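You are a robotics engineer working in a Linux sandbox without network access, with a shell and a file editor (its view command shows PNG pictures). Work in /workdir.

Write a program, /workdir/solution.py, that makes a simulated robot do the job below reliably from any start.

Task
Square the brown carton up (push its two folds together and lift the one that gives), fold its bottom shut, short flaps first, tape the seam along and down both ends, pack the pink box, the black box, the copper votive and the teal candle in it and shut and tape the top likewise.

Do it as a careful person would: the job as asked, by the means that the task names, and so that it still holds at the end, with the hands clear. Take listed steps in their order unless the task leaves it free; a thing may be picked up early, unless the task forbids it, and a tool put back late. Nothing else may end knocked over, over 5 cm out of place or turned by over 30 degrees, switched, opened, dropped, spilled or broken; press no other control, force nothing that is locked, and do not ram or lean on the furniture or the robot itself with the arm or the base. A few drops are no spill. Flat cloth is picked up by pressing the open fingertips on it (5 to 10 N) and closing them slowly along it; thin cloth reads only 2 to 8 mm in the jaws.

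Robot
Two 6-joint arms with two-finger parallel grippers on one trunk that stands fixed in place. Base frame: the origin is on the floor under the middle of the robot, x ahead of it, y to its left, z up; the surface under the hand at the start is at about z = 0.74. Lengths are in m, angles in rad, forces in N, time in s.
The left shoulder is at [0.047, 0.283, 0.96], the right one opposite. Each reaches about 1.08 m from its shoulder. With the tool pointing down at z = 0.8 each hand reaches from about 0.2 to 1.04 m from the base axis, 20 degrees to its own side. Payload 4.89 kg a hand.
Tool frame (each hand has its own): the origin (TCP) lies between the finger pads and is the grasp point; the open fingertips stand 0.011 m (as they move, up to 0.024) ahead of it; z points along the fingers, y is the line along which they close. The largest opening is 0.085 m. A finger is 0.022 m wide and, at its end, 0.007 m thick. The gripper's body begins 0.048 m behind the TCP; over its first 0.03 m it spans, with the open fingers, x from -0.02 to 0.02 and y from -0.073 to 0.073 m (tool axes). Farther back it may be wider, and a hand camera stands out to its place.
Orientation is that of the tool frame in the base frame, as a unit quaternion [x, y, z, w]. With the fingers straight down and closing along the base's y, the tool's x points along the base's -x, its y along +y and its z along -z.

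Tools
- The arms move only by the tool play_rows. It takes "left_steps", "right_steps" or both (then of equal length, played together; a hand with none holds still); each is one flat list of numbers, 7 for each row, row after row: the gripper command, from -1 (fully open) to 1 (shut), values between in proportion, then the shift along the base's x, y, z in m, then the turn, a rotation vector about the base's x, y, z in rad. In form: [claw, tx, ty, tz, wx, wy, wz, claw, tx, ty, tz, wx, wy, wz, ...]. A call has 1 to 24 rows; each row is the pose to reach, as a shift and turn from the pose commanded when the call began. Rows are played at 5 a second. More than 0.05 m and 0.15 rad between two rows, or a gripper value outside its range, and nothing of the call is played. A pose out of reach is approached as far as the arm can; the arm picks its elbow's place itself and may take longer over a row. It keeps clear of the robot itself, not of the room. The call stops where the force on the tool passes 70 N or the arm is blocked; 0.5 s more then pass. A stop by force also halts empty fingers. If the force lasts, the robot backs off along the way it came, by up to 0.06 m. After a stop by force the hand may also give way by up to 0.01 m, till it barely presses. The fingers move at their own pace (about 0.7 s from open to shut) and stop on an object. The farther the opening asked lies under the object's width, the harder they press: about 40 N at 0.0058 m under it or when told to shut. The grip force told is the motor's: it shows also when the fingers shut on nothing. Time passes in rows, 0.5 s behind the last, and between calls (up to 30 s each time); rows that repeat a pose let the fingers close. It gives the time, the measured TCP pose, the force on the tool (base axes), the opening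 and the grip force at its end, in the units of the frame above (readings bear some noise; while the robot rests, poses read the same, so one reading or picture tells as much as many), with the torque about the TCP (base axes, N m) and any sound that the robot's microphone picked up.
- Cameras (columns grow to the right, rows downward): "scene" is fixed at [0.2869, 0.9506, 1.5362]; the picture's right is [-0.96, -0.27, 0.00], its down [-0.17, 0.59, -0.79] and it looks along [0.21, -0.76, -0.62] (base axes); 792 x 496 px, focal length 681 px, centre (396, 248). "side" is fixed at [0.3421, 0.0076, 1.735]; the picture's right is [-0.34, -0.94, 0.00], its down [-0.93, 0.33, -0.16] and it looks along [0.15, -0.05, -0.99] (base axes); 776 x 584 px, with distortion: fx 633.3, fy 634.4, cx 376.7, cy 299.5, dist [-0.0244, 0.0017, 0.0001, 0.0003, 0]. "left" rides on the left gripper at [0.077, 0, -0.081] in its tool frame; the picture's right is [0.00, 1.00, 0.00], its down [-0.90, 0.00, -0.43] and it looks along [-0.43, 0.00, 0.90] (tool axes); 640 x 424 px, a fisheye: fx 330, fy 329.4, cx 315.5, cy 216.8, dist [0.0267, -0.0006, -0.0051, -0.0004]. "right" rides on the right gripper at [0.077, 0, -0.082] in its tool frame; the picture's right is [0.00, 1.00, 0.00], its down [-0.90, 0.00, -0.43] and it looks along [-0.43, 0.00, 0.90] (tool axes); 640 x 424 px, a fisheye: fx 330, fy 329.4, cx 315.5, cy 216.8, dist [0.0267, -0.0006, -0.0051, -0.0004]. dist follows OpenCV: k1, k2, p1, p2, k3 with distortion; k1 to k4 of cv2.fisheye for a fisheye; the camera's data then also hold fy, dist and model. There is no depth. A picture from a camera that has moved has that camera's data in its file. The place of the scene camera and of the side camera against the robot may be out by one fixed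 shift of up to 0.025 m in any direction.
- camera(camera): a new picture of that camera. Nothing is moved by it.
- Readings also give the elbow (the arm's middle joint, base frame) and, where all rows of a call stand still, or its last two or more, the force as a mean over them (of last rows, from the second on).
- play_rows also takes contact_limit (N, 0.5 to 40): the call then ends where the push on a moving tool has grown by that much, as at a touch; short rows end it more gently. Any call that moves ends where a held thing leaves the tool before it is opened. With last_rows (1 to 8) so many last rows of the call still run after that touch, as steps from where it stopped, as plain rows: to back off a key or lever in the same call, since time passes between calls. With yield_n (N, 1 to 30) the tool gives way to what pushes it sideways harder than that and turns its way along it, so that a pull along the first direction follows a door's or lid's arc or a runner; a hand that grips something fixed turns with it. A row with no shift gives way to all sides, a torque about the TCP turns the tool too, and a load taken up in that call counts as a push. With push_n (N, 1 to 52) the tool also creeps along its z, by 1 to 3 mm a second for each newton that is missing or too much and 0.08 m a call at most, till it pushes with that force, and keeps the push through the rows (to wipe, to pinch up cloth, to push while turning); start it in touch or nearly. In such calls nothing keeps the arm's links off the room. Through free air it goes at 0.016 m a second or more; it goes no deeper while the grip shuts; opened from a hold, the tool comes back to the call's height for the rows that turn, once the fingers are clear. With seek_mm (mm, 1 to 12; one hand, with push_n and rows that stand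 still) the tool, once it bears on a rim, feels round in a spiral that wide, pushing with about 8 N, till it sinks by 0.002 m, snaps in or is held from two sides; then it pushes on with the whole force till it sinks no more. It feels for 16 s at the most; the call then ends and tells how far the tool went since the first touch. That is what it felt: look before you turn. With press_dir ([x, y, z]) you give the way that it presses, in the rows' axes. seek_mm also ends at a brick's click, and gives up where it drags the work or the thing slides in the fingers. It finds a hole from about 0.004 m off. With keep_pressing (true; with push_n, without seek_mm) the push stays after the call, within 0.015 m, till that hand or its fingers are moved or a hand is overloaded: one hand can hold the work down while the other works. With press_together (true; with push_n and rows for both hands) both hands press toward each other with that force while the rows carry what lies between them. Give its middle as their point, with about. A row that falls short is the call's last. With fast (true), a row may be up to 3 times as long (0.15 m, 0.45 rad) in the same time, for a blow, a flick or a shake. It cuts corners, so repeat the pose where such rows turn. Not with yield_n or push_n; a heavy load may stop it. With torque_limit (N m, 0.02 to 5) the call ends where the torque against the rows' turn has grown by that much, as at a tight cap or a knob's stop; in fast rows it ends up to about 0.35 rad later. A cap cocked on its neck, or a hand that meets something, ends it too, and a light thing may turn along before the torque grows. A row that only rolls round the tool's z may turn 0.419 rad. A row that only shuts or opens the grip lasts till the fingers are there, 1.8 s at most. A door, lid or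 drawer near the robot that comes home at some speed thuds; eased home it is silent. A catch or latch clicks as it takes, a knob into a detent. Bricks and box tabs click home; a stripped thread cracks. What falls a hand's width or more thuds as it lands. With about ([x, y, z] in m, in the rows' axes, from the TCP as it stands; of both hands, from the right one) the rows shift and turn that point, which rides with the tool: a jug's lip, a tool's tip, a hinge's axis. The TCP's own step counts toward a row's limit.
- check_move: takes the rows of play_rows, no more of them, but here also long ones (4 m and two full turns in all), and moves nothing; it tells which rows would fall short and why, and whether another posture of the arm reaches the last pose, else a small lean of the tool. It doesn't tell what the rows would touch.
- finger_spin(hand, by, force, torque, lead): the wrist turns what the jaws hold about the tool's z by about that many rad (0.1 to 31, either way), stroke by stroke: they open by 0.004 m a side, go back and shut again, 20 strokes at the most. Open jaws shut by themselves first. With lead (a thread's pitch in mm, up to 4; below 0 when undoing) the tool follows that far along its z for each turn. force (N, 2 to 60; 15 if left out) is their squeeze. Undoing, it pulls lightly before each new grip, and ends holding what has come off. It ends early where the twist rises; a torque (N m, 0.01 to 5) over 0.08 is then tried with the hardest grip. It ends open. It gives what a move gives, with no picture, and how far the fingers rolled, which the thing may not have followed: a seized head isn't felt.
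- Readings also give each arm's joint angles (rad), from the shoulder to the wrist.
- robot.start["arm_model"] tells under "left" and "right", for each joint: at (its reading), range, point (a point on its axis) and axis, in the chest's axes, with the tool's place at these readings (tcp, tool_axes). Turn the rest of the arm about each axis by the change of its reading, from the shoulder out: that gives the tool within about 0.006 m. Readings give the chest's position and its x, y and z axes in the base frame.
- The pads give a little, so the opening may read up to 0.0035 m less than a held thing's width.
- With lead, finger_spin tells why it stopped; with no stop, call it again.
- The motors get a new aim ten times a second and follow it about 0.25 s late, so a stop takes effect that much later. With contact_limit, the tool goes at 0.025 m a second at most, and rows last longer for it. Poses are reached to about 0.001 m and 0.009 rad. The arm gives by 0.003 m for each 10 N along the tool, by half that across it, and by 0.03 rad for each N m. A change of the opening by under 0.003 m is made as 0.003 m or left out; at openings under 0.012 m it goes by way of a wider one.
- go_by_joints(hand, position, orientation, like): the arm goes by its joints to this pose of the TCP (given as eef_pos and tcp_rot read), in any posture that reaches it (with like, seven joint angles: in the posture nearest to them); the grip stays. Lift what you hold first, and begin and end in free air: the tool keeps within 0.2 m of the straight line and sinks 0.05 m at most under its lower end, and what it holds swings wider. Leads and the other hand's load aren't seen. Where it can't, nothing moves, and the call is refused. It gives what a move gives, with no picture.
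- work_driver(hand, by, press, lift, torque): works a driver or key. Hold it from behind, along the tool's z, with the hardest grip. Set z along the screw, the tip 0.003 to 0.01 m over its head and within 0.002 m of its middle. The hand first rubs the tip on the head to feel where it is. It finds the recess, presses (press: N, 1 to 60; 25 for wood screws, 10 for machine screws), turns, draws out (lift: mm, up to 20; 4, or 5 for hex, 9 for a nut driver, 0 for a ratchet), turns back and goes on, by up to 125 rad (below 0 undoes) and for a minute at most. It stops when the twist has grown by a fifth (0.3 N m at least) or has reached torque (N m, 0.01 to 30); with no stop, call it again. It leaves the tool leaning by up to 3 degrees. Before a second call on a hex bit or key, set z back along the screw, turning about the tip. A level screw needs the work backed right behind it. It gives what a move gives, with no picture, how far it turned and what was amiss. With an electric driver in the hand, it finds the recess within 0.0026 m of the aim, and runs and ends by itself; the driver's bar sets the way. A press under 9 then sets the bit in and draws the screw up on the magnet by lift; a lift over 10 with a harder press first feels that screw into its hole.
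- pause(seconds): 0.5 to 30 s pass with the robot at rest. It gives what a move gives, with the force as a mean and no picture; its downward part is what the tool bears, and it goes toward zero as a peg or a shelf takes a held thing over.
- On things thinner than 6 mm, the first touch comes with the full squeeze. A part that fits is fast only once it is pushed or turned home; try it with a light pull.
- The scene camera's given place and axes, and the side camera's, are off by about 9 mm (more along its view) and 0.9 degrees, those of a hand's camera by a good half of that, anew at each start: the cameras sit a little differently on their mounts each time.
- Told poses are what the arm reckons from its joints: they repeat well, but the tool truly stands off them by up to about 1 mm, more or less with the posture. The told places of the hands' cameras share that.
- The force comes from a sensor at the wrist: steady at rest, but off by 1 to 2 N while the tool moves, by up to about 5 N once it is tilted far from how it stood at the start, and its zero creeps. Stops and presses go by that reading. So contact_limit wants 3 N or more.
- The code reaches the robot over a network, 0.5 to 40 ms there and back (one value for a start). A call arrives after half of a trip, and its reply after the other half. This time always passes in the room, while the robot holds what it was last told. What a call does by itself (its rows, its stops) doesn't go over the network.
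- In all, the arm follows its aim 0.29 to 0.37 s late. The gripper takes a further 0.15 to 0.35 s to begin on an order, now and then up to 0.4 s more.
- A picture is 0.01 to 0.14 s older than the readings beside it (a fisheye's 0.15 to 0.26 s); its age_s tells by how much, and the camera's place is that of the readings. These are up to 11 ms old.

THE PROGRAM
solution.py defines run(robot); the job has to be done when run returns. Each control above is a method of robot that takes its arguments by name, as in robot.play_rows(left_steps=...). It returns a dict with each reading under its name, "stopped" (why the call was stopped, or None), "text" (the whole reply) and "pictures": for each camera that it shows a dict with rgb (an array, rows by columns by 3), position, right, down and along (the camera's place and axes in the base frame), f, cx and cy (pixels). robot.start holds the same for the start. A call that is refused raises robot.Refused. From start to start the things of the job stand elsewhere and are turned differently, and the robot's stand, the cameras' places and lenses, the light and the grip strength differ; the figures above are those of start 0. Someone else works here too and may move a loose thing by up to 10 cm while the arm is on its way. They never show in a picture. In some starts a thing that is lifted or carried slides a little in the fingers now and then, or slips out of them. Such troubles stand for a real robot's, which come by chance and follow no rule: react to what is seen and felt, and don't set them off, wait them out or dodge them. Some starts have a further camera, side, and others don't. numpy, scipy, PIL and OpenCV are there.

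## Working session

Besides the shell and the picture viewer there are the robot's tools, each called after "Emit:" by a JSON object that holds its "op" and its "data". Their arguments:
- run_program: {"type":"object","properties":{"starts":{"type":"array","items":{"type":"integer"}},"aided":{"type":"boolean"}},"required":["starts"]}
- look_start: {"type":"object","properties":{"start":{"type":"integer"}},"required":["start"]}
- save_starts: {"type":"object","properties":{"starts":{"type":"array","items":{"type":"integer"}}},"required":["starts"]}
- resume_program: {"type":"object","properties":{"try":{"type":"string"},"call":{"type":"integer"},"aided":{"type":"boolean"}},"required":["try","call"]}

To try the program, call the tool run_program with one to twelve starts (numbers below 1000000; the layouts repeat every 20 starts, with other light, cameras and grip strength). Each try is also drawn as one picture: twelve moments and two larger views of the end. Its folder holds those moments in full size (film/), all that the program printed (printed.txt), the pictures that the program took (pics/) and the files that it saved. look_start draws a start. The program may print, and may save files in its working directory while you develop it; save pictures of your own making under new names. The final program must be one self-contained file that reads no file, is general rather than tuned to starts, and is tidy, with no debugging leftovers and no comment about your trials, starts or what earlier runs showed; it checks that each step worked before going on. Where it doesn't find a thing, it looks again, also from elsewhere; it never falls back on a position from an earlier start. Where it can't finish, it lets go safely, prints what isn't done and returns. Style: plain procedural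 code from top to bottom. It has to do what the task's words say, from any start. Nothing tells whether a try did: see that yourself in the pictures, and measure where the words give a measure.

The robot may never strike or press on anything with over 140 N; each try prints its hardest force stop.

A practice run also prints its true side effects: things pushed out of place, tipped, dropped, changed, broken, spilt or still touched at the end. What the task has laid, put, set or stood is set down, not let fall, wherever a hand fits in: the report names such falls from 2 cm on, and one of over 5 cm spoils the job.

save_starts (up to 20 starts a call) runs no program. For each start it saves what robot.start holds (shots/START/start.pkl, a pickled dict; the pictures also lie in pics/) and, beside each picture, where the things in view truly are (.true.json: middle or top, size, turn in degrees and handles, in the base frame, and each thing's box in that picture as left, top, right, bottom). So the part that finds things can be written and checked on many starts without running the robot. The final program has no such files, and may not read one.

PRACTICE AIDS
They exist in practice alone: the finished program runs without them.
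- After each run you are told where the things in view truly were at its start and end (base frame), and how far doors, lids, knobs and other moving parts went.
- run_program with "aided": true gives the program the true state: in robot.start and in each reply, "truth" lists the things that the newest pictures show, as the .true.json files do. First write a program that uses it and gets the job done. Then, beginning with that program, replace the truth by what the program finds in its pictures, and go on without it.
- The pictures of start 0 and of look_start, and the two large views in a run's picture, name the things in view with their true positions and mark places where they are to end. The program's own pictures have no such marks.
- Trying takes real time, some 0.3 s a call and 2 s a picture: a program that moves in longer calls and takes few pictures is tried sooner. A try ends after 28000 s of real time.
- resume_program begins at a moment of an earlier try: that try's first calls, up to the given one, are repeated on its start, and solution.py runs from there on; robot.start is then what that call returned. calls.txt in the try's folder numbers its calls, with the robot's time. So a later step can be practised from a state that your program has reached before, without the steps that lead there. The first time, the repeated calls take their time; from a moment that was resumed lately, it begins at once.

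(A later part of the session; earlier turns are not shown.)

```bash
cd /workdir && cat src/p4_moves.py src/p5_find.py
```

```text
# ---------------------------------------------------------------- the hands' paths, in the carton's own frame
# x runs along the seam, y to the left and z up from the table. A path is a list of (left, right) tool poses.

AWAY = tool((0.5, 0.55, 1.22), -Z, -X)
ROLLER, HUB = vec(0.1415, -0.0505, 0), vec(0.03, 0.005, 0.056)
GUN_LEAN, GUN_SAG = 25, 41
GUN_BALLS = vec([(0.1415, -0.0505, z, 0.016) for z in (-0.015, 0.015)] + [(0.1, -0.03, 0, 0.03), (0.038, 0.009, 0, 0.06)]
                + [(x, -0.018, 0, 0.017) for x in (-0.145, -0.12, -0.095)])
GUN_BALLS[:, 2] += 0.029
SPOTS = {'pink box': (0.036, 0.029, 0.028, 4), 'black box': (-0.036, -0.031, 0.025, 4),
         'copper votive': (0.038, -0.048, 0.026, 10), 'teal candle': (-0.038, 0.046, 0.024, 10)}


def touching(point, normal, z, x, gap=0.0):
    """The pose in which the shut fingertips, or with a gap the one on the normal's side, touch a face at this point."""
    axes = tool(point, z, x)[:3, :3]
    thick = 0.0035 if gap else 0.007
    return tip(point + normal * (0.011 * abs(normal @ axes[:, 0]) + thick * abs(normal @ axes[:, 1])), z, x, gap)


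def on_flap(out, hinge, bend, radius, face=1):
    """A point on the outer (or inner) face of the flap on that side, and the face's normal."""
    half, height = (LONG, hinge - 0.0035) if out[0] else (SHORT, hinge)
    normal = face * (out * cos(bend) + Z * sin(bend))
    return out * (half - radius * sin(bend)) + Z * (height + radius * cos(bend)) + 0.0018 * normal, normal


def slide_pair(height):
    """Both hands, shut, over the flat carton's walls."""
    return [tip((0, side * 0.1, height), lean(10, side * Y), -X) for side in (1, -1)]


def at_fold(side, y, z, tilt):
    return tool((0, y, z), lean(tilt, side * Y), Y) @ shift(side * 0.011, 0, -tip_ahead(0.05))


def squaring_pair(angle, squeeze):
    """Both hands at the flat carton's folds when its short walls stand at this angle, pushed together by so much."""
    left = vec(0.185 - 0.16 * (1 - cos(min(angle, 90))), 0.0033)
    foot = left - (0.21, 0)
    right = foot + 0.16 * vec(-cos(angle), sin(angle))
    inward = squeeze * unit(left - right)
    sink = np.interp(angle, (30, 45), (0, 0.015))
    right += sink * (vec(sin(6), -1) if angle < 84 else vec(cos(angle), -sin(angle)))
    return [at_fold(1, left[0] - inward[0], left[1], np.interp(angle, (45, 100), (6, 30))), at_fold(-1, *(right + inward), 6)]


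def pressing_path():
    """The right hand goes from the raised fold over the top wall, and down with it."""
    return [at_fold(-1, y, z, 6) for y, z in ((-0.135, 0.148), (-0.1, 0.146), (-0.06, 0.13), (-0.046, 0.112))]


def pinch_pair(slant, back=0.0, shear=0):
    """Both hands on the short bottom flaps of the sleeve, or so far short of them."""
    aside = -(0.015 + back * cos(slant)) * np.tan(np.radians(shear))
    return [tool((side * LONG + aside, 0, 0.2435), (0, cos(slant), -sin(slant)), Z) @ up(-back) for side in (1, -1)]


def carry_frames(start, end, middle, height):
    """Frames that lift the carton, turn it about its middle with that at this height, and set it down."""
    first, last = start @ shift(middle), end @ shift(middle)
    high = [up(TABLE + height - T[2, 3]) @ T for T in (first, last)]
    return [T @ shift(-vec(middle)) for T in [first] + [blend(*high, k) for k in np.linspace(0, 1, 9)] + [last]]


def upend_frames(lying, standing):
    return carry_frames(lying @ LYING, standing, (0, 0, 0.1315), 0.185)


def short_flaps_path(hinge, splay):
    """Both hands, shut, fold the short flaps against each other."""
    path = [[shift(0, 0.03, 0) @ touching(*on_flap(side * X, hinge, bend, radius), lean(tilt, side * X), Y)
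             for side, tilt in ((1, min(30 + 0.3 * bend, 42)), (-1, 30))]
            for bend, radius in ((0, 0.061), (12, 0.061), (25, 0.061), (40, 0.061), (58, 0.056), (76, 0.049), (90, 0.042))]
    outside = [shift(side * (0.012 + FLAP * sin(splay)), 0, 0) @ T for side, T in zip((1, -1), path[0])]
    return [[up(0.05) @ T for T in outside], outside] + path


def straddle_path(hinge):
    """The open right hand folds the near flap again and comes down on both short flaps."""
    return [shift(0.046, -0.018, 0) @ touching(*on_flap(-X, hinge, bend, 0.061), lean(7, -Y), Y, WIDE) for bend in (15, 30, 45, 60, 75, 94)]


def left_flap_path(hinge, splay):
    path = [shift(-0.045, 0, 0) @ touching(*on_flap(Y, hinge, bend, radius), lean(45, Y), Y)
            for bend, radius in ((0, 0.065), (15, 0.065), (30, 0.065), (45, 0.063), (60, 0.058), (75, 0.052), (90, 0.046))]
    outside = shift(0, 0.012 + FLAP * sin(splay), -0.005) @ path[0]
    return [shift(0, 0.01, 0.045) @ outside, outside] + path


def right_flap_path(hinge, splay):
    """The half-open right hand folds the right flap and comes down on both long flaps."""
    path = [shift(0.06, 0.0335, 0) @ touching(*on_flap(-Y, hinge, bend, 0.0485), lean(20, X), -X, 0.06) for bend in range(0, 91, 15)]
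    outside = shift(0, -0.012 - FLAP * sin(splay), 0) @ path[0]
    return [up(0.06) @ outside, outside] + path


def side_hold(hinge):
    return tip((-0.02, -0.062, hinge), lean(42, (-0.35, -1, 0)), vec(-1, 0.35, 0))


def gun_grip(slant):
    """The left hand on the gun's handle, in the frame of the gun as it lies."""
    return tool((-0.052, -0.018, 0.029), lean(slant, -X), -X)


def taping_pose(hinge, x, z, pitch, twist=0):
    """The left hand when the gun's roller is at x and so far over the hinges, with the gun pitched head forward.

    The hand is pitched on by twist about its grip, which presses the roller on an end wall."""
    axes = np.c_[(sin(pitch), 0, -cos(pitch)), (-cos(pitch), 0, -sin(pitch)), Y]
    hand = pose(vec(x, 0, hinge + z) - axes @ (ROLLER + 0.029 * Z), axes) @ gun_grip(GUN_LEAN)
    return turn(Y, -twist, hand[:3, 3]) @ hand


def truing_pose(hinge, gap):
    """The left hand when the side of the gun's head is at this distance from the carton's left wall."""
    return shift(0, SHORT + 0.031 + gap, 0) @ taping_pose(hinge, 0.01, -0.03, -5)


def gun_load(*slants):
    return np.concatenate([carried(inv(gun_grip(slant)), GUN_BALLS) for slant in slants])


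def squeeze_pair(frame, point, gap, spread):
    """Both hands' fingertips at this distance from the long walls, either side of a point of the carton."""
    middle = apply(frame, point)
    return [tip(middle + side * (SHORT + 0.0018 + gap) * Y, (0.707 * cos(spread), -side * sin(spread), -0.707 * cos(spread)),
                side * Y * (1 if spread < 40 else -1), 0.06) @ shift(0.011 if spread < 40 else -0.011, 0, 0) for side in (1, -1)]


# The taped carton's frame as it stands bottom up, lies on its end and stands upright, and where it is squeezed.
TUMBLES = [np.eye(4), shift(-0.093, 0, 0.1088) @ turn(Y, 90), shift(0, 0, 0.186) @ turn(Y, 180)]
SQUEEZED = [(0, 0, 0.13), (0, 0, 0.12)]


def tumble_path(k, start, end, spread, gap):
    """Both hands' poses through the k-th quarter turn, from carton frame start to end, and the carton's frames."""
    frames = carry_frames(start @ TUMBLES[k], end @ TUMBLES[k + 1], (0, 0, 0.093), 0.165)
    grips = [inv(TUMBLES[k]) @ T for T in squeeze_pair(TUMBLES[k], SQUEEZED[k], gap, spread)]
    return [[frame @ T for T in grips] for frame in frames], frames


def splay_path(out):
    """Both hands, shut, bend two opposite top flaps outward."""
    aside = np.cross(Z, out) * (0.02 if out[0] else -0.03)
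    path = [[shift(side * aside) @ touching(*on_flap(side * out, UPRIGHT, bend, 0.066, -1), lean(12, side * out), side * out)
             for side in (1, -1)] for bend in (0, -12, -24, -36, -48)]
    inside = [shift(-side * 0.012 * out) @ T for side, T in zip((1, -1), path[0])]
    return [[up(0.045) @ T for T in inside], inside] + path


def good_grip(name):
    """The right hand on a good, in the good's frame; it leans toward its camera, which is on the good's +x side."""
    _, _, width, height = GOODS[name]
    return tip((0, 0, height - SPOTS[name][2]), lean(SPOTS[name][3], X), X, width)


def packed_pose(name):
    x, y = SPOTS[name][:2]
    return shift(x, y, 0.0075) @ turn(Z, -90 * np.sign(y))


def box_balls(x, y, z0, z1):
    """Small balls over the faces of a box."""
    cells = vec(list(itertools.product(range(5), range(4), range(5))))
    cells = cells[((cells == 0) | (cells == (4, 3, 4))).any(1)]
    return np.c_[cells / (4, 3, 4) * (2 * x, 2 * y, z1 - z0) + (-x, -y, z0), np.full(len(cells), 0.004)]


# ---------------------------------------------------------------- finding the things

# For each hand's camera: where it is, the spot of the table that it looks at, and the side of its picture's foot.
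SURVEY = [(((0.38, 0.35, 1.3), (0.62, 0.35), 0), ((0.32, -0.18, 1.3), (0.55, -0.15), 0)),
          (((0.55, 0.24, 1.26), (0.6, -0.1), -75), ((0.5, -0.25, 1.36), (0.6, -0.42), -70)),
          (((0.55, 0.42, 1.28), (0.65, 0.55), 70), ((0.55, -0.14, 1.26), (0.6, 0.18), 75)),
          (((0.56, 0.25, 1.23), (0.56, 0.2), 0), ((0.54, -0.14, 1.23), (0.54, -0.12), 0))]

# name: tone, shape, the faces to search by, step, yaws, inset, and the least score and share of outline that will do
SOUGHT = {
    'flat': ('card', flat_shape, [rectangle(-0.131, 0.131, -0.183, 0.183, 0.008)], 0.02, range(-88, 89, 8), 0.015, 0.45, 0.6),
    'table': ('grey', table_shape, table_shape(), 0.02, range(-60, 31, 5), 0.02, 0.15, 0.25),
    'leaflet': ('paper', leaflet_shape, leaflet_shape(), 0.02, range(-66, 37, 6), 0.012, 0.1, 0.3),
    'gun': ('red', gun_shape, gun_shape()[:2], 0.012, range(-180, 180, 10), 0.009, 0.35, 0.55),
}


def values_of(T):
    return vec(T[0, 3], T[1, 3], heading(T))


def table_places(step, near=None):
    """Places to search: all over the table, or round a pose."""
    places = grid(0.6, 0.1, 0.6, 0.7, step) if near is None else grid(*near[:2, 3], 0.13, 0.13, step)
    if 'table' not in W['things']:
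        return places
    local = apply(inv(W['things']['table']), places)
    return places[(local[:, :2] > 0).all(1) & (local[:, :2] < (0.62, 1.1)).all(1)]


def find(name, views, near=None):
    """The pose of a thing in these views, sought everywhere or round near; None if it is not to be seen."""
    if name in GOODS:
        return find_good(name, views, near)
    kind, shape, faces, step, yaws, inset, least_score, least_share = SOUGHT[name]
    places = table_places(step, near)
    if name == 'table':
        places = grid(0.32, -0.25, 0.28, 0.26, step)
        views = cover(views, [apply(W['things']['flat'], rectangle(-0.15, 0.15, -0.2, 0.2, 0.005))])
    guess, score = search(faces, kind, views, places, yaws, inset)
    values, share = fit(shape, kind, views, guess)
    trace(name, values, score, share)
    return flat_pose(*values) if score > least_score and share > least_share else None


def find_good(name, views, near):
    kind, length, _, _ = GOODS[name]
    faces = good_shape(name)
    places = table_places(0.01, near)
    places = places[norm(places - W['base']['right'], axis=1) < 0.97]
    if 'leaflet' in W['things']:
        views = cover(views, [apply(W['things']['leaflet'], face) for face in leaflet_shape()])
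    spots = np.c_[places + 0.005 * Z, np.full(len(places), 0.01)][:, None]
    places = places[ball_gap(spots, [W['blocks'][other] for other in ('carton', 'gun', 'leaflet') if other in W['blocks']]) > 0]
    best, merit = None, 0
    for _ in range(3):
        guess, score = search(faces[:1], kind, views, places, range(0, 180, 15) if length else [0], 0.009)
        yaws = guess[2] + np.arange(-24, 25, 6) if length else [0]
        start, _ = search(faces[:1], 'any', views, grid(*guess[:2], 0.024, 0.024, 0.004), yaws, 0.003)
        values, share = fit(lambda: faces, 'any', views, start, reaches=(3, 3))
        trace(name, values, score, share)
        if share > 0.65 and score > 0.12 and share + score > merit:
            best, merit = flat_pose(values[0], values[1], values[2] if length else 0), share + score
        if merit > 1.2 or score < 0.12:
            break
        places = places[norm(places[:, :2] - guess[:2], axis=1) > 0.03]
    return best


# state: the carton's own frame in its frame on the table, its upper hinges' height, its upper flaps' bend and how sure that is
STATES = {'lying': (LYING, BOTTOM_UP, 0, 3), 'sleeve': (np.eye(4), BOTTOM_UP, 0, 8), 'bottom shut': (np.eye(4), BOTTOM_UP, 90, 0.5),
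          'on end': (TUMBLES[1], BOTTOM_UP, 90, 0.5), 'open': (np.eye(4), UPRIGHT, 0, 8), 'splayed': (np.eye(4), UPRIGHT, -22, 8),
          'top shut': (np.eye(4), UPRIGHT, 90, 0.5), 'bottom sprung': (np.eye(4), BOTTOM_UP, 45, 2), 'top sprung': (np.eye(4), UPRIGHT, 45, 2)}


def carton_faces(state, shear, *bends):
    return [apply(STATES[state][0], face) for face in carton_shape(STATES[state][1], shear, *bends)]


def find_carton(views, state, shear):
    """The score and the share of the carton's outline that is seen if it is in this state, and its x, y, yaw, shear and bends."""
    near = W['things']['carton']
    usual, trust = [shear] + [STATES[state][2]] * 4, [5] + [STATES[state][3]] * 4
    guess, score = search(carton_faces(state, *usual), 'card', views, grid(*near[:2, 3], 0.144, 0.144, 0.012),
                          heading(near) + np.arange(-48, 49, 6), 0.01, near)
    values, share = fit(lambda *own: carton_faces(state, *own), 'card', views, (*guess, *usual), trust, (14, 10, 6, 3, 3))
    trace(state, values, score, share)
    return score, share, values, state


def place_carton(state, T, *own):
    own = own or [0] + [STATES[state][2]] * 4
    W['things']['carton'], W['shear'], W['bends'] = T, own[0], vec(own[1:])
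    W['blocks']['carton'] = hull(T, np.concatenate(carton_faces(state, *own)))


def vantage(hand, target, distance, swing=0, other=None):
    """A pose with room from which the hand's camera looks down at the target, from its own side if it can.

    The other hand is at the poses other meanwhile, if they are given."""
    wanted = SIDE[hand] * (125 + swing)
    options = sorted(itertools.product(range(0, 360, 15), (50, 60, 70, 80), (1, 1.2)),
                     key=lambda o: abs(wrap(o[0] - wanted)) + 1.5 * abs(o[1] - 58) + 100 * o[2])
    poses = vec([viewpoint(hand, target + scale * distance * vec(cos(around) * cos(high), sin(around) * cos(high), sin(high)),
                           target, -vec(cos(around), sin(around), 0)) for around, high, scale in options])
    q = {hand: solve_joints(hand, poses)[:, None]}
    if other is not None:
        second = HANDS[hand == 'left']
        q[second] = solve_joints(second, np.reshape(other, (1, -1, 4, 4)))
    free = room(q, obstacles(), dict.fromkeys(HANDS, WIDE), W['load'], only=hand).min(1)
    if free.max() < 0:
        raise Stuck('no place to look from')
    return poses[np.argmax(free >= min(0.04, free.max()))]


def inspect(target, distance, swing, hands):
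    """Two pictures of a spot: one from each hand, or from two places of one hand."""
    views = []
    for aside in (0, -55)[:3 - len(hands)]:
        poses = {hand: W['aim'][hand] for hand in HANDS if hand not in hands}
        for hand in hands:
            poses[hand] = vantage(hand, target, distance, swing + aside, poses.get(HANDS[hand == 'left']))
        travel(**{hand: poses[hand] for hand in hands})
        views += [look(hand) for hand in hands]
    return views


def see_carton(*states, hands=HANDS):
    """Look at the carton, from elsewhere if need be; note where it is and return which of these states it is in.

    The first state is the one expected, which wins a near tie."""
    middle = apply(W['things']['carton'], 0.1 * Z)
    for distance, swing, least in ((0.42, 0, 0.6), (0.5, 35, 0.55), (0.55, -30, 0.48)):
        views = inspect(middle, distance, swing, hands)
        fits = [find_carton(views, state, shear) for state in states for shear in ((5, 22, 40) if state == 'lying' else (0,))]
        _, share, values, state = max(fits, key=lambda found: found[0] + found[1] + 0.08 * (found[3] == states[0]))
        if share > least:
            place_carton(state, flat_pose(*values[:3]), *values[3:])
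            return state
    return None


def hands_for(name):
    return ['right'] if name in GOODS else ['left'] if name == 'gun' else HANDS


def find_again(name, *spots):
    """Look for a thing that may not be where it was: round these spots or its last place, then from farther off and everywhere."""
    spots += (W['things'][name],)
    for distance, swing, close in ((0.34, 0, True), (0.4, 60, True), (0.45, 30, False), (0.55, -30, False)):
        for spot in spots:
            found = find(name, inspect(vec(*spot[:2, 3], TABLE), distance, swing, hands_for(name)), spot if close else None)
            if found is not None:
                return place_thing(name, found)
    raise Stuck('the %s is not to be found' % ('carton' if name == 'flat' else name))


def same_place(a, b, slack=1):
    return norm(a[:3, 3] - b[:3, 3]) < 0.01 * slack and abs(wrap(heading(a) - heading(b), 180)) < 8 * slack


def still_there(name):
    """Take a last look from where the hands hover, and from elsewhere in doubt; note where the thing is."""
    last, hovering = W['things'][name], {hand: W['aim'][hand] for hand in hands_for(name)}
    found = find(name, [look(hand) for hand in hovering], last)
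    if found is not None and same_place(found, last):
        place_thing(name, found)
        return True
    find_again(name)
    if same_place(W['things'][name], last):
        travel(**hovering)
    return same_place(W['things'][name], last)


def gun_slide():
    """How far the gun has slid forward in the fingers, by how its handle looks to the hand's camera."""
    view = look('left')
    red = np.nan_to_num(2 * tone(view, 'red') - 1)

    def match(at):
        gun = W['at']['left'] @ inv(gun_grip(at[1])) @ shift(at[0], 0, 0)
        return (red * silhouette(view, [apply(gun, face) for face in gun_shape()[1:]])).sum()

    return max(itertools.product(np.arange(0, 0.08, 0.004), range(13, GUN_SAG + 1, 4)), key=match)[0]


def survey():
    must(move(*[up(max(0, 1.13 - W['aim'][hand][2, 3])) @ W['aim'][hand] for hand in HANDS]), 'raising the hands')
    W['blocks']['unknown'] = block(shift(0.9, 0, 0), (1.3, 2, 1.05))
    views = []
    for aside in (0, 0.06, -0.05):
        for pair in SURVEY:
            travel(*[viewpoint(hand, vec(eye) + aside * X, (*spot, TABLE), vec(cos(foot), sin(foot), 0))
                     for hand, (eye, spot, foot) in zip(HANDS, pair)])
            views += [look(hand) for hand in HANDS]
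        calibrate(views)
        W['things'] = {}
        for name in (*SOUGHT, *GOODS):
            found = find(name, views)
            if found is None:
                break
            place_thing(name, found)
        else:
            del W['blocks']['unknown']
            return
    raise Stuck('not found: ' + name)
```

```bash
cd /workdir && cat src/p6_plan.py
```

```text
# ---------------------------------------------------------------- choosing where to work

def leg(left=None, right=None, gaps=(0, 0), load=None):
    """A stretch of work to be checked for room: each hand's poses and opening, and what the left hand carries.

    A left hand with no poses waits at AWAY."""
    poses = {hand: np.reshape(T, (-1, 4, 4)) for hand, T in zip(HANDS, (left, right)) if T is not None}
    return poses, dict(zip(HANDS, gaps)), {'left': load}


def least_room(frames, legs, blocks, least=None):
    """For each frame, the least room that the arms have on these legs; frames with none are not followed up."""
    least = np.full(len(frames), 0.04) if least is None else least.copy()
    for poses, gaps, loads in legs:
        alive = np.flatnonzero(least > 0)
        for part in np.array_split(alive, len(alive) // 400 + 1) if len(alive) else ():
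            q = {hand: solve_joints(hand, frames[part, None] @ T) for hand, T in poses.items()}
            free = room({'left': solve_joints('left', AWAY), **q}, blocks, gaps, loads).min(1)
            for angles in q.values():
                free[(np.abs(np.diff(angles, axis=1)) > 2.6).any((1, 2))] = -1
            least[part] = np.minimum(least[part], free)
    return least


def low_balls(legs, bulk):
    """Those balls, of the hands on these legs and of the carton's bulk, that come low enough to meet a good."""
    balls = np.concatenate([bulk] + [carried(T, hand_balls(gaps[hand])).reshape(-1, 4) for poses, gaps, _ in legs for hand, T in poses.items()])
    return balls[balls[:, 2] - balls[:, 3] < 0.085]


def goods_near(balls, margin):
    """For each good, whether it stands within this margin of balls[..., n, 4]."""
    return np.stack([ball_gap(balls, [W['blocks'][name]]) < margin for name in GOODS], -1)


def table_room(frames, x, y):
    """How far a rectangle of these half sizes stays inside the table's front and right edges."""
    corners = carried(inv(W['things']['table']) @ frames, np.c_[rectangle(-x, x, -y, y, 0), np.zeros(4)])
    return corners[..., :2].min((-1, -2))


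def closing_legs(hinge, splay):
    short, straddle = short_flaps_path(hinge, splay), straddle_path(hinge)
    left, right = left_flap_path(hinge, splay), right_flap_path(hinge, splay)
    return [leg(*zip(*short[:2], short[-1])), leg(short[-1][0], [straddle[0], straddle[-1]], (0, WIDE)),
            leg(left[:2] + left[-1:], straddle[-1], (0, WIDE)), leg(left[-1], right[:2] + right[-1:], (0, 0.06))]


def taping_legs(hinge):
    first = [taping_pose(hinge, *at) for at in ((-0.145, 0.01, 15), (-0.135, -0.059, 15), (-0.045, 0.012, -3))]
    second = [taping_pose(hinge, *at) for at in ((-0.04, 0.012, -5), (0.09, 0.012, -52), (0.125, -0.056, -52), (0.125, -0.056, -35), (0.155, -0.05, -35))]
    return [leg(second, side_hold(hinge), (0.022, 0), gun_load(GUN_LEAN)),
            leg(first, right_flap_path(hinge, 0)[-1], (0.022, 0.06), gun_load(GUN_LEAN)),
            leg([truing_pose(hinge, gap) for gap in (0.07, 0)], right_flap_path(hinge, 0)[-1], (0.022, 0.06), gun_load(GUN_LEAN))]


def tumble_legs(spread):
    base = up(TABLE)
    paths = [inv(base) @ tumble_path(k, base, base, spread, 0.012)[0][::5] for k in (1, 0)]
    return [leg(*zip(up(0.06) @ path[0], *path), gaps=(0.06, 0.06)) for path in paths]


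def packing_legs():
    splays = [leg(*zip(*splay_path(out)[::6])) for out in (X, Y)]
    return splays + [leg(right=[up(h) @ packed_pose(name) @ good_grip(name) for h in (0, 0.2)], gaps=(0, 0.055)) for name in GOODS]


def stations():
    """Where to fold, tape and pack the carton, best first; with the way to squeeze it there and the low balls of that work."""
    places = grid(0.54, 0.08, 0.2, 0.2, 0.02)
    frames = vec([pose(place) @ turn(Z, yaw) for place in places for yaw in range(-8, 49, 8)])
    fixed = obstacles('carton', *GOODS)
    bulk = np.r_[box_balls(0.125, 0.1, 0.01, 0.26), box_balls(0.145, 0.12, 0.15, 0.19), box_balls(0.145, 0.09, 0.02, 0.2)]
    least = np.minimum(table_room(frames, 0.115, 0.09), ball_gap(carried(frames, bulk), fixed)).clip(max=0.02)
    for hinge, spin in ((UPRIGHT, 0), (BOTTOM_UP, 0), (BOTTOM_UP, 4)):
        least = least_room(frames @ turn(Z, spin), taping_legs(hinge), obstacles('carton', 'gun', *GOODS), least)
    least = least_room(frames, closing_legs(UPRIGHT, 25) + closing_legs(BOTTOM_UP, 0) + packing_legs(), fixed, least)
    options = []
    for spread in (45, 32):
        free = least_room(frames, tumble_legs(spread), fixed, least)
        around = uniform_filter(free.clip(0).reshape(21, 21, -1), 3, mode='constant').ravel()
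        balls = low_balls(tumble_legs(spread) + taping_legs(BOTTOM_UP), bulk)
        for i in np.flatnonzero(free > 0):
            placed = carried(frames[i], balls)
            options.append((free[i] + around[i] - 0.006 * goods_near(placed, 0.012).sum(), frames[i], spread, placed))
    return [option[1:] for option in sorted(options, key=lambda option: -option[0])]


def upend_room(lying, station, slant, blocks):
    """The least room while the sleeve is taken from where it lies to the station, and the low balls of that."""
    frames = upend_frames(lying, station)
    pairs = [[frames[0] @ T for T in pinch_pair(slant, 0.065)]] + [[frame @ T for T in pinch_pair(slant)] for frame in frames[:2] + frames[3::2] + frames[-1:]]
    legs = [leg(*zip(*pairs, [station @ T for T in pinch_pair(slant, 0.06)]), gaps=(0.046, 0.046))]
    bulk = carried(vec(frames), box_balls(0.11, 0.085, 0.002, 0.26))
    free = min(least_room(np.eye(4)[None], legs, blocks)[0], ball_gap(bulk[1:], blocks).min())
    lowered = [({hand: up(-TABLE) @ T for hand, T in poses.items()}, gaps, loads) for poses, gaps, loads in legs]
    return free, low_balls(lowered, bulk[1:].reshape(-1, 4) - (0, 0, TABLE, 0)) + (0, 0, TABLE, 0)


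def best_upending(lying, station, blocks):
    """That room and those balls for the best slant of the hands, and the slant."""
    return max(((*upend_room(lying, station, slant, blocks), slant) for slant in (45, 50, 56, 64)), key=lambda found: min(found[0], 0.02))


SQUARED = shift(0, -0.06, 0)


def choose_opening_place(flat, station, taken):
    """Where to square the flat carton up, as near as may be to where it lies.

    Also returns the goods in the way of that, and the low balls of that and of standing the carton on end."""
    frames = vec([pose(place) @ turn(Z, heading(flat) + spin) for place in grid(*flat[:2, 3], 0.16, 0.14, 0.02) for spin in range(-32, 33, 8)])
    way, spin = norm(frames[:, :2, 3] - flat[:2, 3], axis=1), np.tile(np.abs(range(-32, 33, 8)), len(frames) // 9)
    slid = way + spin > 1e-6
    fixed = obstacles('carton', *GOODS)
    sheet = np.c_[np.concatenate([np.linspace(a, b, 14) for face in [rectangle(-0.131, 0.131, -0.185, 0.185, 0.006)]
                                  for a, b in zip(face, np.roll(face, -1, 0))]), np.zeros(56)]
    arcs = [squaring_pair(2, -0.006)] + [squaring_pair(angle, 0) for angle in (14, 45, 100)]
    legs = [leg(*zip(*arcs), gaps=(0.05, 0.05)), leg(right=pressing_path(), gaps=(0, 0.05))]
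    least = np.where(slid, ball_gap(carried(frames, sheet), fixed) - 0.006, 1)
    least = least_room(frames, legs, fixed, np.minimum(least, table_room(frames, 0.07, 0.19)).clip(max=0.02))
    least[slid] = least_room(frames, [leg(*slide_pair(0.01))], fixed, least)[slid] - 0.006
    alive = np.flatnonzero(least > 0.002)
    near = goods_near(carried(frames[alive], low_balls(legs, sheet[:0])), 0.004)
    near[slid[alive]] |= goods_near(carried(frames[alive][slid[alive]], low_balls(legs, sheet)), 0.008)
    for share in (0.25, 0.5, 0.75):
        passing = vec([blend(flat, T, share) for T in frames[alive]]).reshape(-1, 4, 4)
        near |= goods_near(carried(passing, sheet), 0.0) & slid[alive, None]
    costs = slid[alive] + 8 * way[alive] + 0.02 * spin[alive] + 1.5 * (near & ~taken).sum(1) + 60 * (0.012 - least[alive]).clip(0)
    options = []
    for k in np.argsort(costs):
        if options and costs[k] > min(option[0] for option in options):
            break
        frame = frames[alive[k]]
        free, balls = min((best_upending(frame @ SQUARED @ shift(0, aside, 0), station, fixed)[:2] for aside in (-0.018, 0.012)), key=lambda found: found[0])
        if free > 0.002 and ball_gap(carried(blend(flat, frame, 0.5), sheet), fixed) > -0.002:
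            more = goods_near(balls, 0.008) & ~near[k]
            options.append((costs[k] + 1.5 * (more & ~taken).sum() + 100 * max(0.015 - free, 0), frame, near[k],
                            np.r_[balls, carried(frame, low_balls(legs, sheet)), carried(blend(flat, frame, 0.5), sheet)]))
    if not options:
        raise Stuck('no place to square the carton up at')
    return min(options, key=lambda option: option[0])[1:]


def grasp_legs(name, hold):
    return [leg(right=[up(height) @ hold for height in (0, 0.03, 0.08, 0.2)], gaps=(0, GOODS[name][2] + 0.014))]


def choose_grasp(name, odd=False, but=()):
    """How a good is best gripped: its frame, turned, the hand's pose in that frame, and the room there.

    An odd grip, which will not do for packing, may be off the middle, shallow and tilted, and may brush other goods."""
    _, length, _, height = GOODS[name]
    frames = vec([W['things'][name] @ turn(Z, spin) for spin in range(0, 360, 180 if length else 15)])
    oddities = itertools.product((0, -0.01, 0.01, -0.02, 0.02) if length else [0], (0, SPOTS[name][2] - 0.014), (0, -10, 10, -20))
    options = []
    for offset, rise, tilt in oddities if odd else [(0, 0, 0)]:
        hold = shift(offset, 0, rise) @ turn(Y, tilt, (0, 0, height - SPOTS[name][2])) @ good_grip(name)
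        free = least_room(frames, grasp_legs(name, hold), obstacles(name, *but)) + 0.007 * odd
        free = least_room(frames, grasp_legs(name, hold), obstacles(*GOODS, *but), free)
        twist = np.nan_to_num(np.abs(solve_joints('right', frames @ hold)[:, 5]), nan=9)
        merit = np.minimum(free, 0.012) - 0.0005 * twist - 0.1 * abs(offset) - 0.15 * rise - 0.0001 * abs(tilt) - (free < 0.002)
        options += zip(merit, frames, [hold] * len(frames), free)
    return max(options, key=lambda option: option[0])[1:]


def gun_room(frames, slant):
    """The room that the left hand has at this slant to take the gun up from each of these frames."""
    hand = gun_grip(slant)
    return least_room(frames, [leg([hand, hand @ up(-0.06), up(0.05) @ hand @ up(-0.06), up(0.17) @ hand], gaps=(0.06, 0))], obstacles('gun'))


def gun_slant(gun):
    """The most slanting hand that reaches the gun's handle."""
    return max(range(GUN_LEAN, -5, -5), key=lambda slant: min(gun_room(gun[None], slant)[0], 0.01))


def choose_drag():
    """The pose in which the shut left hand presses on the gun's hub, and the shortest way to where the handle can be gripped."""
    gun, blocks = W['things']['gun'], obstacles('gun')
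    ways = grid(0, 0, 0.18, 0.18, 0.015) * (1, 1, 0)
    frames = vec([shift(way) @ gun for way in ways])
    free = np.maximum(gun_room(frames, 0), gun_room(frames, 10))
    free = np.min([free, table_room(frames, 0.06, 0.06), ball_gap(carried(frames, GUN_BALLS), blocks) + 0.01], 0)
    for share in (0.33, 0.67):
        free = np.minimum(free, ball_gap(carried(vec([shift(share * way) @ gun for way in ways]), GUN_BALLS), blocks) + 0.025)
    for way in sorted(ways[free > 0.015], key=norm)[:20]:
        hands = vec([tip(apply(gun, HUB), lean(tilt, way), turn(Z, spin)[:3, 0]) for tilt in (10, 25) for spin in range(0, 360, 30)])
        ends = [np.eye(4), up(0.06), shift(way), up(0.06) @ shift(way)]
        rooms = np.min([least_room(end @ hands, [leg(np.eye(4))], blocks) for end in ends], 0)
        if rooms.max() > 0.005:
            return hands[rooms.argmax()], way
    raise Stuck('no room to take the tape gun')


def open_carton(station):
    """The room that the carton takes while it is packed."""
    return hull(station, np.concatenate(carton_shape(UPRIGHT, 0, *[-25] * 4)) * (1.06, 1.08, 1))


def choose_parking(name):
    """A spot for a good that is out of the way of all the work, and where it can be set down and gripped again; or None."""
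    _, length, width, height = GOODS[name]
    frames = vec([pose(place) @ turn(Z, spin) for place in table_places(0.015) for spin in range(0, 360, 30)])
    ends = carried(frames, vec([(side * max(length - width, 0) / 2, 0, 0.01, width * (0.65 if length else 0.5)) for side in (1, -1)]))
    local = apply(inv(W['things']['table']), frames[:, :3, 3])
    least = np.min([ball_gap(ends, obstacles(name)) - 0.015, local[:, :2].min(1) - 0.035, 0.56 - local[:, 0]], 0).clip(max=0.012)
    least = least_room(frames, grasp_legs(name, good_grip(name)), obstacles(name) + [open_carton(W['station'])], least)
    least = least_room(frames, grasp_legs(name, choose_grasp(name, True)[1]), obstacles(name), least)
    earlier = [other for other in list(GOODS)[:list(GOODS).index(name)] if other in W['blocks']]
    work = np.concatenate([W['work']] + [carried(np.matmul(*choose_grasp(other, True, ['carton', name])[:2]), hand_balls(GOODS[other][2] + 0.014))
                                         for other in earlier])
    spread = work[:, 3] ** 2 - (work[:, 2] - TABLE - height - 0.01).clip(0) ** 2
    work = np.c_[work[:, :2], np.full(len(work), TABLE + 0.01), np.sqrt(spread.clip(0))][spread > 0]
    for part in np.array_split(np.flatnonzero(least > 0), 20):
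        least[part] = np.minimum(least[part], pair_gap(ends[part], work[None]) - 0.01)
    if least.max() <= 0.002:
        return None
    return frames[np.argmax(np.where(least > 0.002, least - 0.01 * norm(frames[:, :3, 3] - W['things'][name][:3, 3], axis=1), -1))]


def in_the_way(work, margin):
    """For each good, whether it is this near the work's balls or has too little room to be gripped beside the open carton."""
    carton, W['blocks']['carton'] = W['blocks']['carton'], open_carton(W['station'])
    cramped = [choose_grasp(name, but=GOODS)[2] < margin * 0.4 for name in GOODS]
    W['blocks']['carton'] = carton
    return goods_near(work, margin) | cramped


def plan_parking(wanted, urgent):
    """Spots for as many of the wanted goods as can be moved, in the order of moving; each is noted as standing there."""
    waiting, moves = [name for name, flag in zip(GOODS, wanted) if flag], []
    while waiting:
        rooms = {name: choose_grasp(name, True)[2] for name in waiting}
        name = max(waiting, key=lambda name: rooms[name] + (rooms[name] > 0.012 and urgent[list(GOODS).index(name)]))
        waiting.remove(name)
        spot = choose_parking(name) if rooms[name] > 0.002 else None
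        if spot is not None:
            moves.append((name, spot))
            place_thing(name, spot)
    return moves


def plan_clearing(upending):
    """The goods to put aside for the work at the station, with their spots; and whether that leaves none in the way."""
    W['work'] = W['work at the station']
    if upending:
        W['work'] = np.r_[W['work'], best_upending(W['things']['carton'], W['station'], obstacles('carton', *GOODS))[1]]
    things, blocks = dict(W['things']), dict(W['blocks'])
    moves = plan_parking(in_the_way(W['work'], 0.005), goods_near(W['work'], 0.005))
    clear = not goods_near(W['work'], 0).any()
    W.update(things=things, blocks=blocks)
    return moves, clear


def plan_work():
    """Choose the station. Returns where to square the carton up, and the goods to put aside first with their spots."""
    things, blocks = W['things'], W['blocks']
    for W['station'], W['spread'], work in stations()[:12]:
        W.update({'things': dict(things), 'blocks': dict(blocks), 'work at the station': work})
        try:
            place, near, more = choose_opening_place(things['flat'], W['station'], in_the_way(work, 0.012))
            W['work'] = np.r_[work, more]
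            moves = plan_parking(in_the_way(work, 0.012) | near | goods_near(more, 0.008), near)
            place_carton('lying', place @ SQUARED)
            if all(name in dict(moves) for name, flag in zip(GOODS, near) if flag) and plan_clearing(True)[1]:
                return place, moves
        except Stuck:
            continue
        finally:
            W.update(things=things, blocks=blocks)
    raise Stuck('no place to work at')
```

```bash
cd /workdir && sed -n 1,290p src/p7_job.py
```

```text
# ---------------------------------------------------------------- feeling the way

NOTHING = np.zeros((0, 4))


def both(frame, path):
    """The left and the right hand's poses along a path of pairs in this frame."""
    return [[frame @ pair[i] for pair in path] for i in (0, 1)]


def nudged(hand, way):
    return shift(way) @ W['aim'][hand]


def bear(hand, way, wanted, tare, most=0.008, stiffness=2500):
    """Move a hand along way till it presses with about the wanted force. Returns how far that was."""
    gone = 0
    for _ in range(9):
        lack = wanted - (tare - force(hand)) @ way
        step = np.clip(np.clip(lack / stiffness, -0.003, 5 / stiffness), -most - gone, most - gone)
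        if -2.5 < lack < 0.8 or abs(step) < 0.0003:
            break
        must(move(**{hand: nudged(hand, step * way)}, hold=2), 'pressing')
        gone += step
    return gone


def withdraw(*hands, height=0.1):
    """Draw hands back along their fingers and up."""
    back = {hand: W['aim'][hand] @ up(-0.04) for hand in hands}
    must(move(**{hand: [T, up(height - 0.04) @ T] for hand, T in back.items()}, step=0.03), 'withdrawing')


def bring(hand, goal, name):
    """Take what a hand holds up to the goal's height and then there. Returns whether the hand still holds it."""
    try:
        rise = goal[2, 3] - W['aim'][hand][2, 3]
        if rise > 0.02 and name in GOODS:
            must(move(**{hand: nudged(hand, rise * Z)}, step=0.025), 'lifting the ' + name)
        if gripping(hand):
            travel(**{'left': AWAY, hand: goal}, but=[name])
    except Stuck:
        if gripping(hand):
            raise
    return gripping(hand)


# ---------------------------------------------------------------- the goods

def short_of(hand, T):
    return norm(W['at'][hand][:3, 3] - T[:3, 3])


def pick_up(name, odd=False):
    """Lift a good with the right hand. Returns False if the hand has no room for that."""
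    _, length, width, _ = GOODS[name]
    for _ in range(6):
        frame, hold, free = choose_grasp(name, odd)
        trace('grasp', name, frame, hold[:3, 3], free)
        if free < 0.002:
            return False
        before = W['things'][name]
        travel(left=AWAY, right=up(0.09) @ frame @ hold, right_gap=width + 0.014)
        if not still_there(name):
            continue
        now = W['things'][name]
        frame = shift(now[:3, 3] - before[:3, 3]) @ turn(Z, wrap(heading(now) - heading(before), 180), before[:3, 3]) @ frame
        hand = frame @ hold
        move(right=up(0.055) @ hand, hold=1)
        if not move(right=hand, contact_limit=7) or short_of('right', hand) < 0.004:
            grip(right=width - 0.003)
            if grip_force('right') < (4.5 if length else 10):
                grip(right=width - 0.006)
            if gripping('right'):
                lower = good_shape(name)[0] * (1, 1, 0.2)
                W['load']['right'] = carried(inv(hold), np.c_[lower, np.full(len(lower), 0.012)])
                W['held'] = name, frame, hold
                if not move(right=up(0.12) @ hand, step=0.02, hold=1) and gripping('right'):
                    return True
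                del W['load']['right']
        grip(right=width + 0.014)
        must(move(right=up(0.12) @ hand), 'leaving the ' + name)
    raise Stuck('the %s could not be picked up' % name)


def put_down(target=None, height=0.1):
    """Take the held good to that height over the target (or over where it stood) and set it down.

    Returns 'down', 'lost', or 'blocked' if it is still held."""
    name, home, hold = W['held']
    hand = (home if target is None else target) @ hold
    if bring('right', up(height) @ hand, name):
        stop = move(right=up(-0.008) @ hand, contact_limit=5)
        trace('set down', stop, W['at']['right'][2, 3] - hand[2, 3])
        if gripping('right') and short_of('right', hand) > 0.02:
            must(move(right=up(height) @ hand, step=0.02), 'lifting the ' + name)
            return 'blocked'
    there = gripping('right') or short_of('right', hand) < 0.02
    del W['load']['right']
    grip(right=GOODS[name][2] + 0.008)
    back = W['aim']['right'] @ up(-0.04)
    must(move(right=[back, up(max(0, hand[2, 3] + height - back[2, 3])) @ back], step=0.025, hold=2), 'leaving the ' + name)
    return 'down' if there else 'lost'


def nearest_good(name):
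    others = [other for other in GOODS if other != name and other in W['blocks']]
    if not others:
        raise Stuck('no room to grip the ' + name)
    return min(others, key=lambda other: norm(W['things'][other][:3, 3] - W['things'][name][:3, 3]))


def set_aside(name, spot=None):
    """Move a good out of the way, to this spot or to any. Returns False if there is no room for that."""
    for _ in range(4):
        spot = choose_parking(name) if spot is None else spot
        trace('parking', name, spot)
        if spot is None or not pick_up(name, True):
            return False
        result = put_down(spot)
        if result == 'down':
            place_thing(name, spot)
            return True
        if result == 'blocked':
            put_down()
        look_over_goods()
        spot = None
    raise Stuck('the %s could not be put aside' % name)


def clear_station(upending):
    for _ in range(3):
        if all(set_aside(name, spot) for name, spot in plan_clearing(upending)[0]):
            return


def look_over_goods():
    for name in GOODS:
        if name in W['blocks']:
            find_again(name)


# ---------------------------------------------------------------- squaring the carton up

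def make_room():
    """Choose where to work, and move the goods that are in the way there. Returns where to square the carton up."""
    for _ in range(4):
        place, moves = plan_work()
        trace('station', W['station'], W['spread'], 'place', place, [name for name, _ in moves])
        stuck = next((name for name, spot in moves if not set_aside(name, spot)), None)
        if stuck is None:
            return place
        if not set_aside(nearest_good(stuck)):
            break
    raise Stuck('the goods could not be moved out of the way')


def slide_flat(place):
    """Press on the flat carton with both hands and slide it there."""
    travel(*[W['things']['flat'] @ T for T in slide_pair(0.07)], left_gap=0, right_gap=0)
    if not still_there('flat'):
        return False
    flat = W['things']['flat']
    must(move(*both(flat, [slide_pair(0.03)]), hold=2), 'coming down on the carton')
    tares = {hand: force(hand) for hand in HANDS}
    must(move(*both(flat, [slide_pair(0.009)]), step=0.008, hold=2), 'pressing on the carton')
    for hand in HANDS:
        bear(hand, -Z, 7, tares[hand], 0.005)
    pressing = [inv(flat) @ W['aim'][hand] for hand in HANDS]
    must(move(*[[blend(flat, place, share) @ T for share in np.linspace(0.2, 1, 5)] for T in pressing], step=0.008, hold=1), 'sliding the carton')
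    place_thing('flat', place)
    must(move(*both(place, [slide_pair(0.07)]), step=0.02), 'leaving the carton')
    return True


def bend_walls(flat):
    """Raise the flat carton's upper fold, and press its walls over as far as they go, so that they spring back to square.

    Returns False if the folds were missed."""
    def arc(angles, squeezes):
        return both(flat, [squaring_pair(*at) for at in zip(angles, squeezes)])

    across = flat[:3, 1]
    must(move(*arc([2], [-0.005]), step=0.02, hold=2), 'going to the folds')
    tare = force('left')
    must(move(*arc([2], [0.0088]), step=0.003, hold=1), 'pushing the folds together')
    must(move(*arc([5, 8, 11, 14], [0.0088] * 4), step=0.015, hold=2), 'lifting the fold')
    if (force('left') - tare) @ across < 10:
        return False
    angles = np.arange(18, 101, 4.1)
    must(move(*arc(angles, np.interp(angles, (14, 30, 45), (0.0088, 0.0007, 0))), step=0.015, hold=1), 'raising the fold')
    away = nudged('left', 0.04 * across)
    must(move(left=[away, shift(0.08 * across + 0.15 * Z) @ away]), 'leaving the fold')
    pressing = [flat @ T for T in pressing_path()]
    must(move(right=pressing, step=0.012, hold=19), 'bending the walls over')
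    must(move(right=[pressing[2], up(0.005) @ pressing[1], up(0.025) @ pressing[0]], step=0.02), 'letting the walls spring back')
    return True


def square_up():
    place = make_room()
    for _ in range(7):
        flat = W['things']['flat']
        if norm(flat[:3, 3] - place[:3, 3]) > 0.008 or abs(heading(flat) - heading(place)) > 2.5:
            if not slide_flat(place):
                place = make_room()
                continue
        travel(*[W['things']['flat'] @ up(0.06) @ T for T in squaring_pair(2, -0.005)], left_gap=0.05, right_gap=0.05)
        if not still_there('flat'):
            place = make_room()
            continue
        flat = W['things']['flat']
        if norm(flat[:3, 3] - place[:3, 3]) > 0.008 or abs(heading(flat) - heading(place)) > 2.5:
            continue
        bent = bend_walls(flat)
        if bent:
            place_carton('lying', flat @ SQUARED)
        must(move(**{hand: nudged(hand, 0.01 * SIDE[hand] * flat[:3, 1] + 0.07 * Z) for hand in HANDS}), 'leaving the folds')
        if bent and see_carton('lying'):
            return
        find_again('flat')
    raise Stuck('the carton did not square up')


# ---------------------------------------------------------------- turning the carton

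def carry_carton(path):
    """Both hands take the carton along a path of pairs, or back to its first if they are stopped. Returns whether they got there."""
    W['load'] = dict.fromkeys(HANDS, NOTHING)
    stop = move(*zip(*path[1:-1]), step=0.022) or move(*path[-1], step=0.012, hold=2)
    if stop and 'held thing left' not in stop:
        reached = np.argmin([norm(pair[0] - W['aim']['left']) for pair in path])
        if reached < len(path) - 1:
            move(*zip(*path[reached::-1]), step=0.015)
    W['load'] = {}
    return not stop


def stand_on_end():
    for _ in range(5):
        clear_station(True)
        lying = W['things']['carton']
        slant = best_upending(lying, W['station'], obstacles('carton'))[2]
        frames = upend_frames(lying, up(0.001) @ W['station'])
        travel(*[frames[0] @ T for T in pinch_pair(slant, 0.065, W['shear'])], left_gap=0.046, right_gap=0.046)
        pinch = [frames[0] @ T for T in pinch_pair(slant, 0, W['shear'])]
        if not move(*pinch, contact_limit=8) or max(map(short_of, HANDS, pinch)) < 0.01:
            grip(left=0, right=0)
            grips = [inv(frames[0]) @ W['aim'][hand] for hand in HANDS]
            if min(map(opening, HANDS)) > 0.0008 and carry_carton([[frame @ T for T in grips] for frame in frames]):
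                place_carton('sleeve', W['station'])
        grip(left=0.03, right=0.03)
        must(move(*[W['aim'][hand] @ up(-0.07) for hand in HANDS], step=0.025), 'leaving the flaps')
        state = see_carton('sleeve', 'lying')
        if state == 'sleeve':
            return clear_station(False)
        if state is None:
            break
    raise Stuck('the carton could not be stood on end')


def turn_over():
    states = ('bottom shut', 'on end', 'open')
    k = 0
    for _ in range(6):
        start = W['things']['carton']
        hover, near, tight = (tumble_path(k, start, up(0.001) @ W['station'], W['spread'], gap)[0] for gap in (0.03, 0.012, -0.002))
        travel(*[up(0.06) @ T for T in hover[0]], left_gap=0.06, right_gap=0.06)
        must(move(*near[0], step=0.02, hold=2), 'going to the walls')
        must(move(*tight[0], step=0.005, hold=2), 'squeezing the walls')
        if carry_carton(tight):
            place_carton(states[k + 1], W['station'])
        across = unit(W['aim']['left'][:3, 3] - W['aim']['right'][:3, 3])
        must(move(*[[nudged(hand, SIDE[hand] * out * across + height * Z) for out, height in ((0.01, 0), (0.03, 0), (0.05, 0.08))] for hand in HANDS],
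                  step=0.02), 'leaving the walls')
        state = see_carton(states[k + 1], states[k])
        if state is None:
            break
        k = states.index(state)
        if k == 2:
            return
    raise Stuck('the carton could not be turned over')


# ---------------------------------------------------------------- shutting and taping

def fold_flaps(hinge):
    """Fold the short flaps, then the long ones; the right hand ends holding all of them down."""
    frame = W['things']['carton']
    splay = max(0, -W['bends'].min())
```

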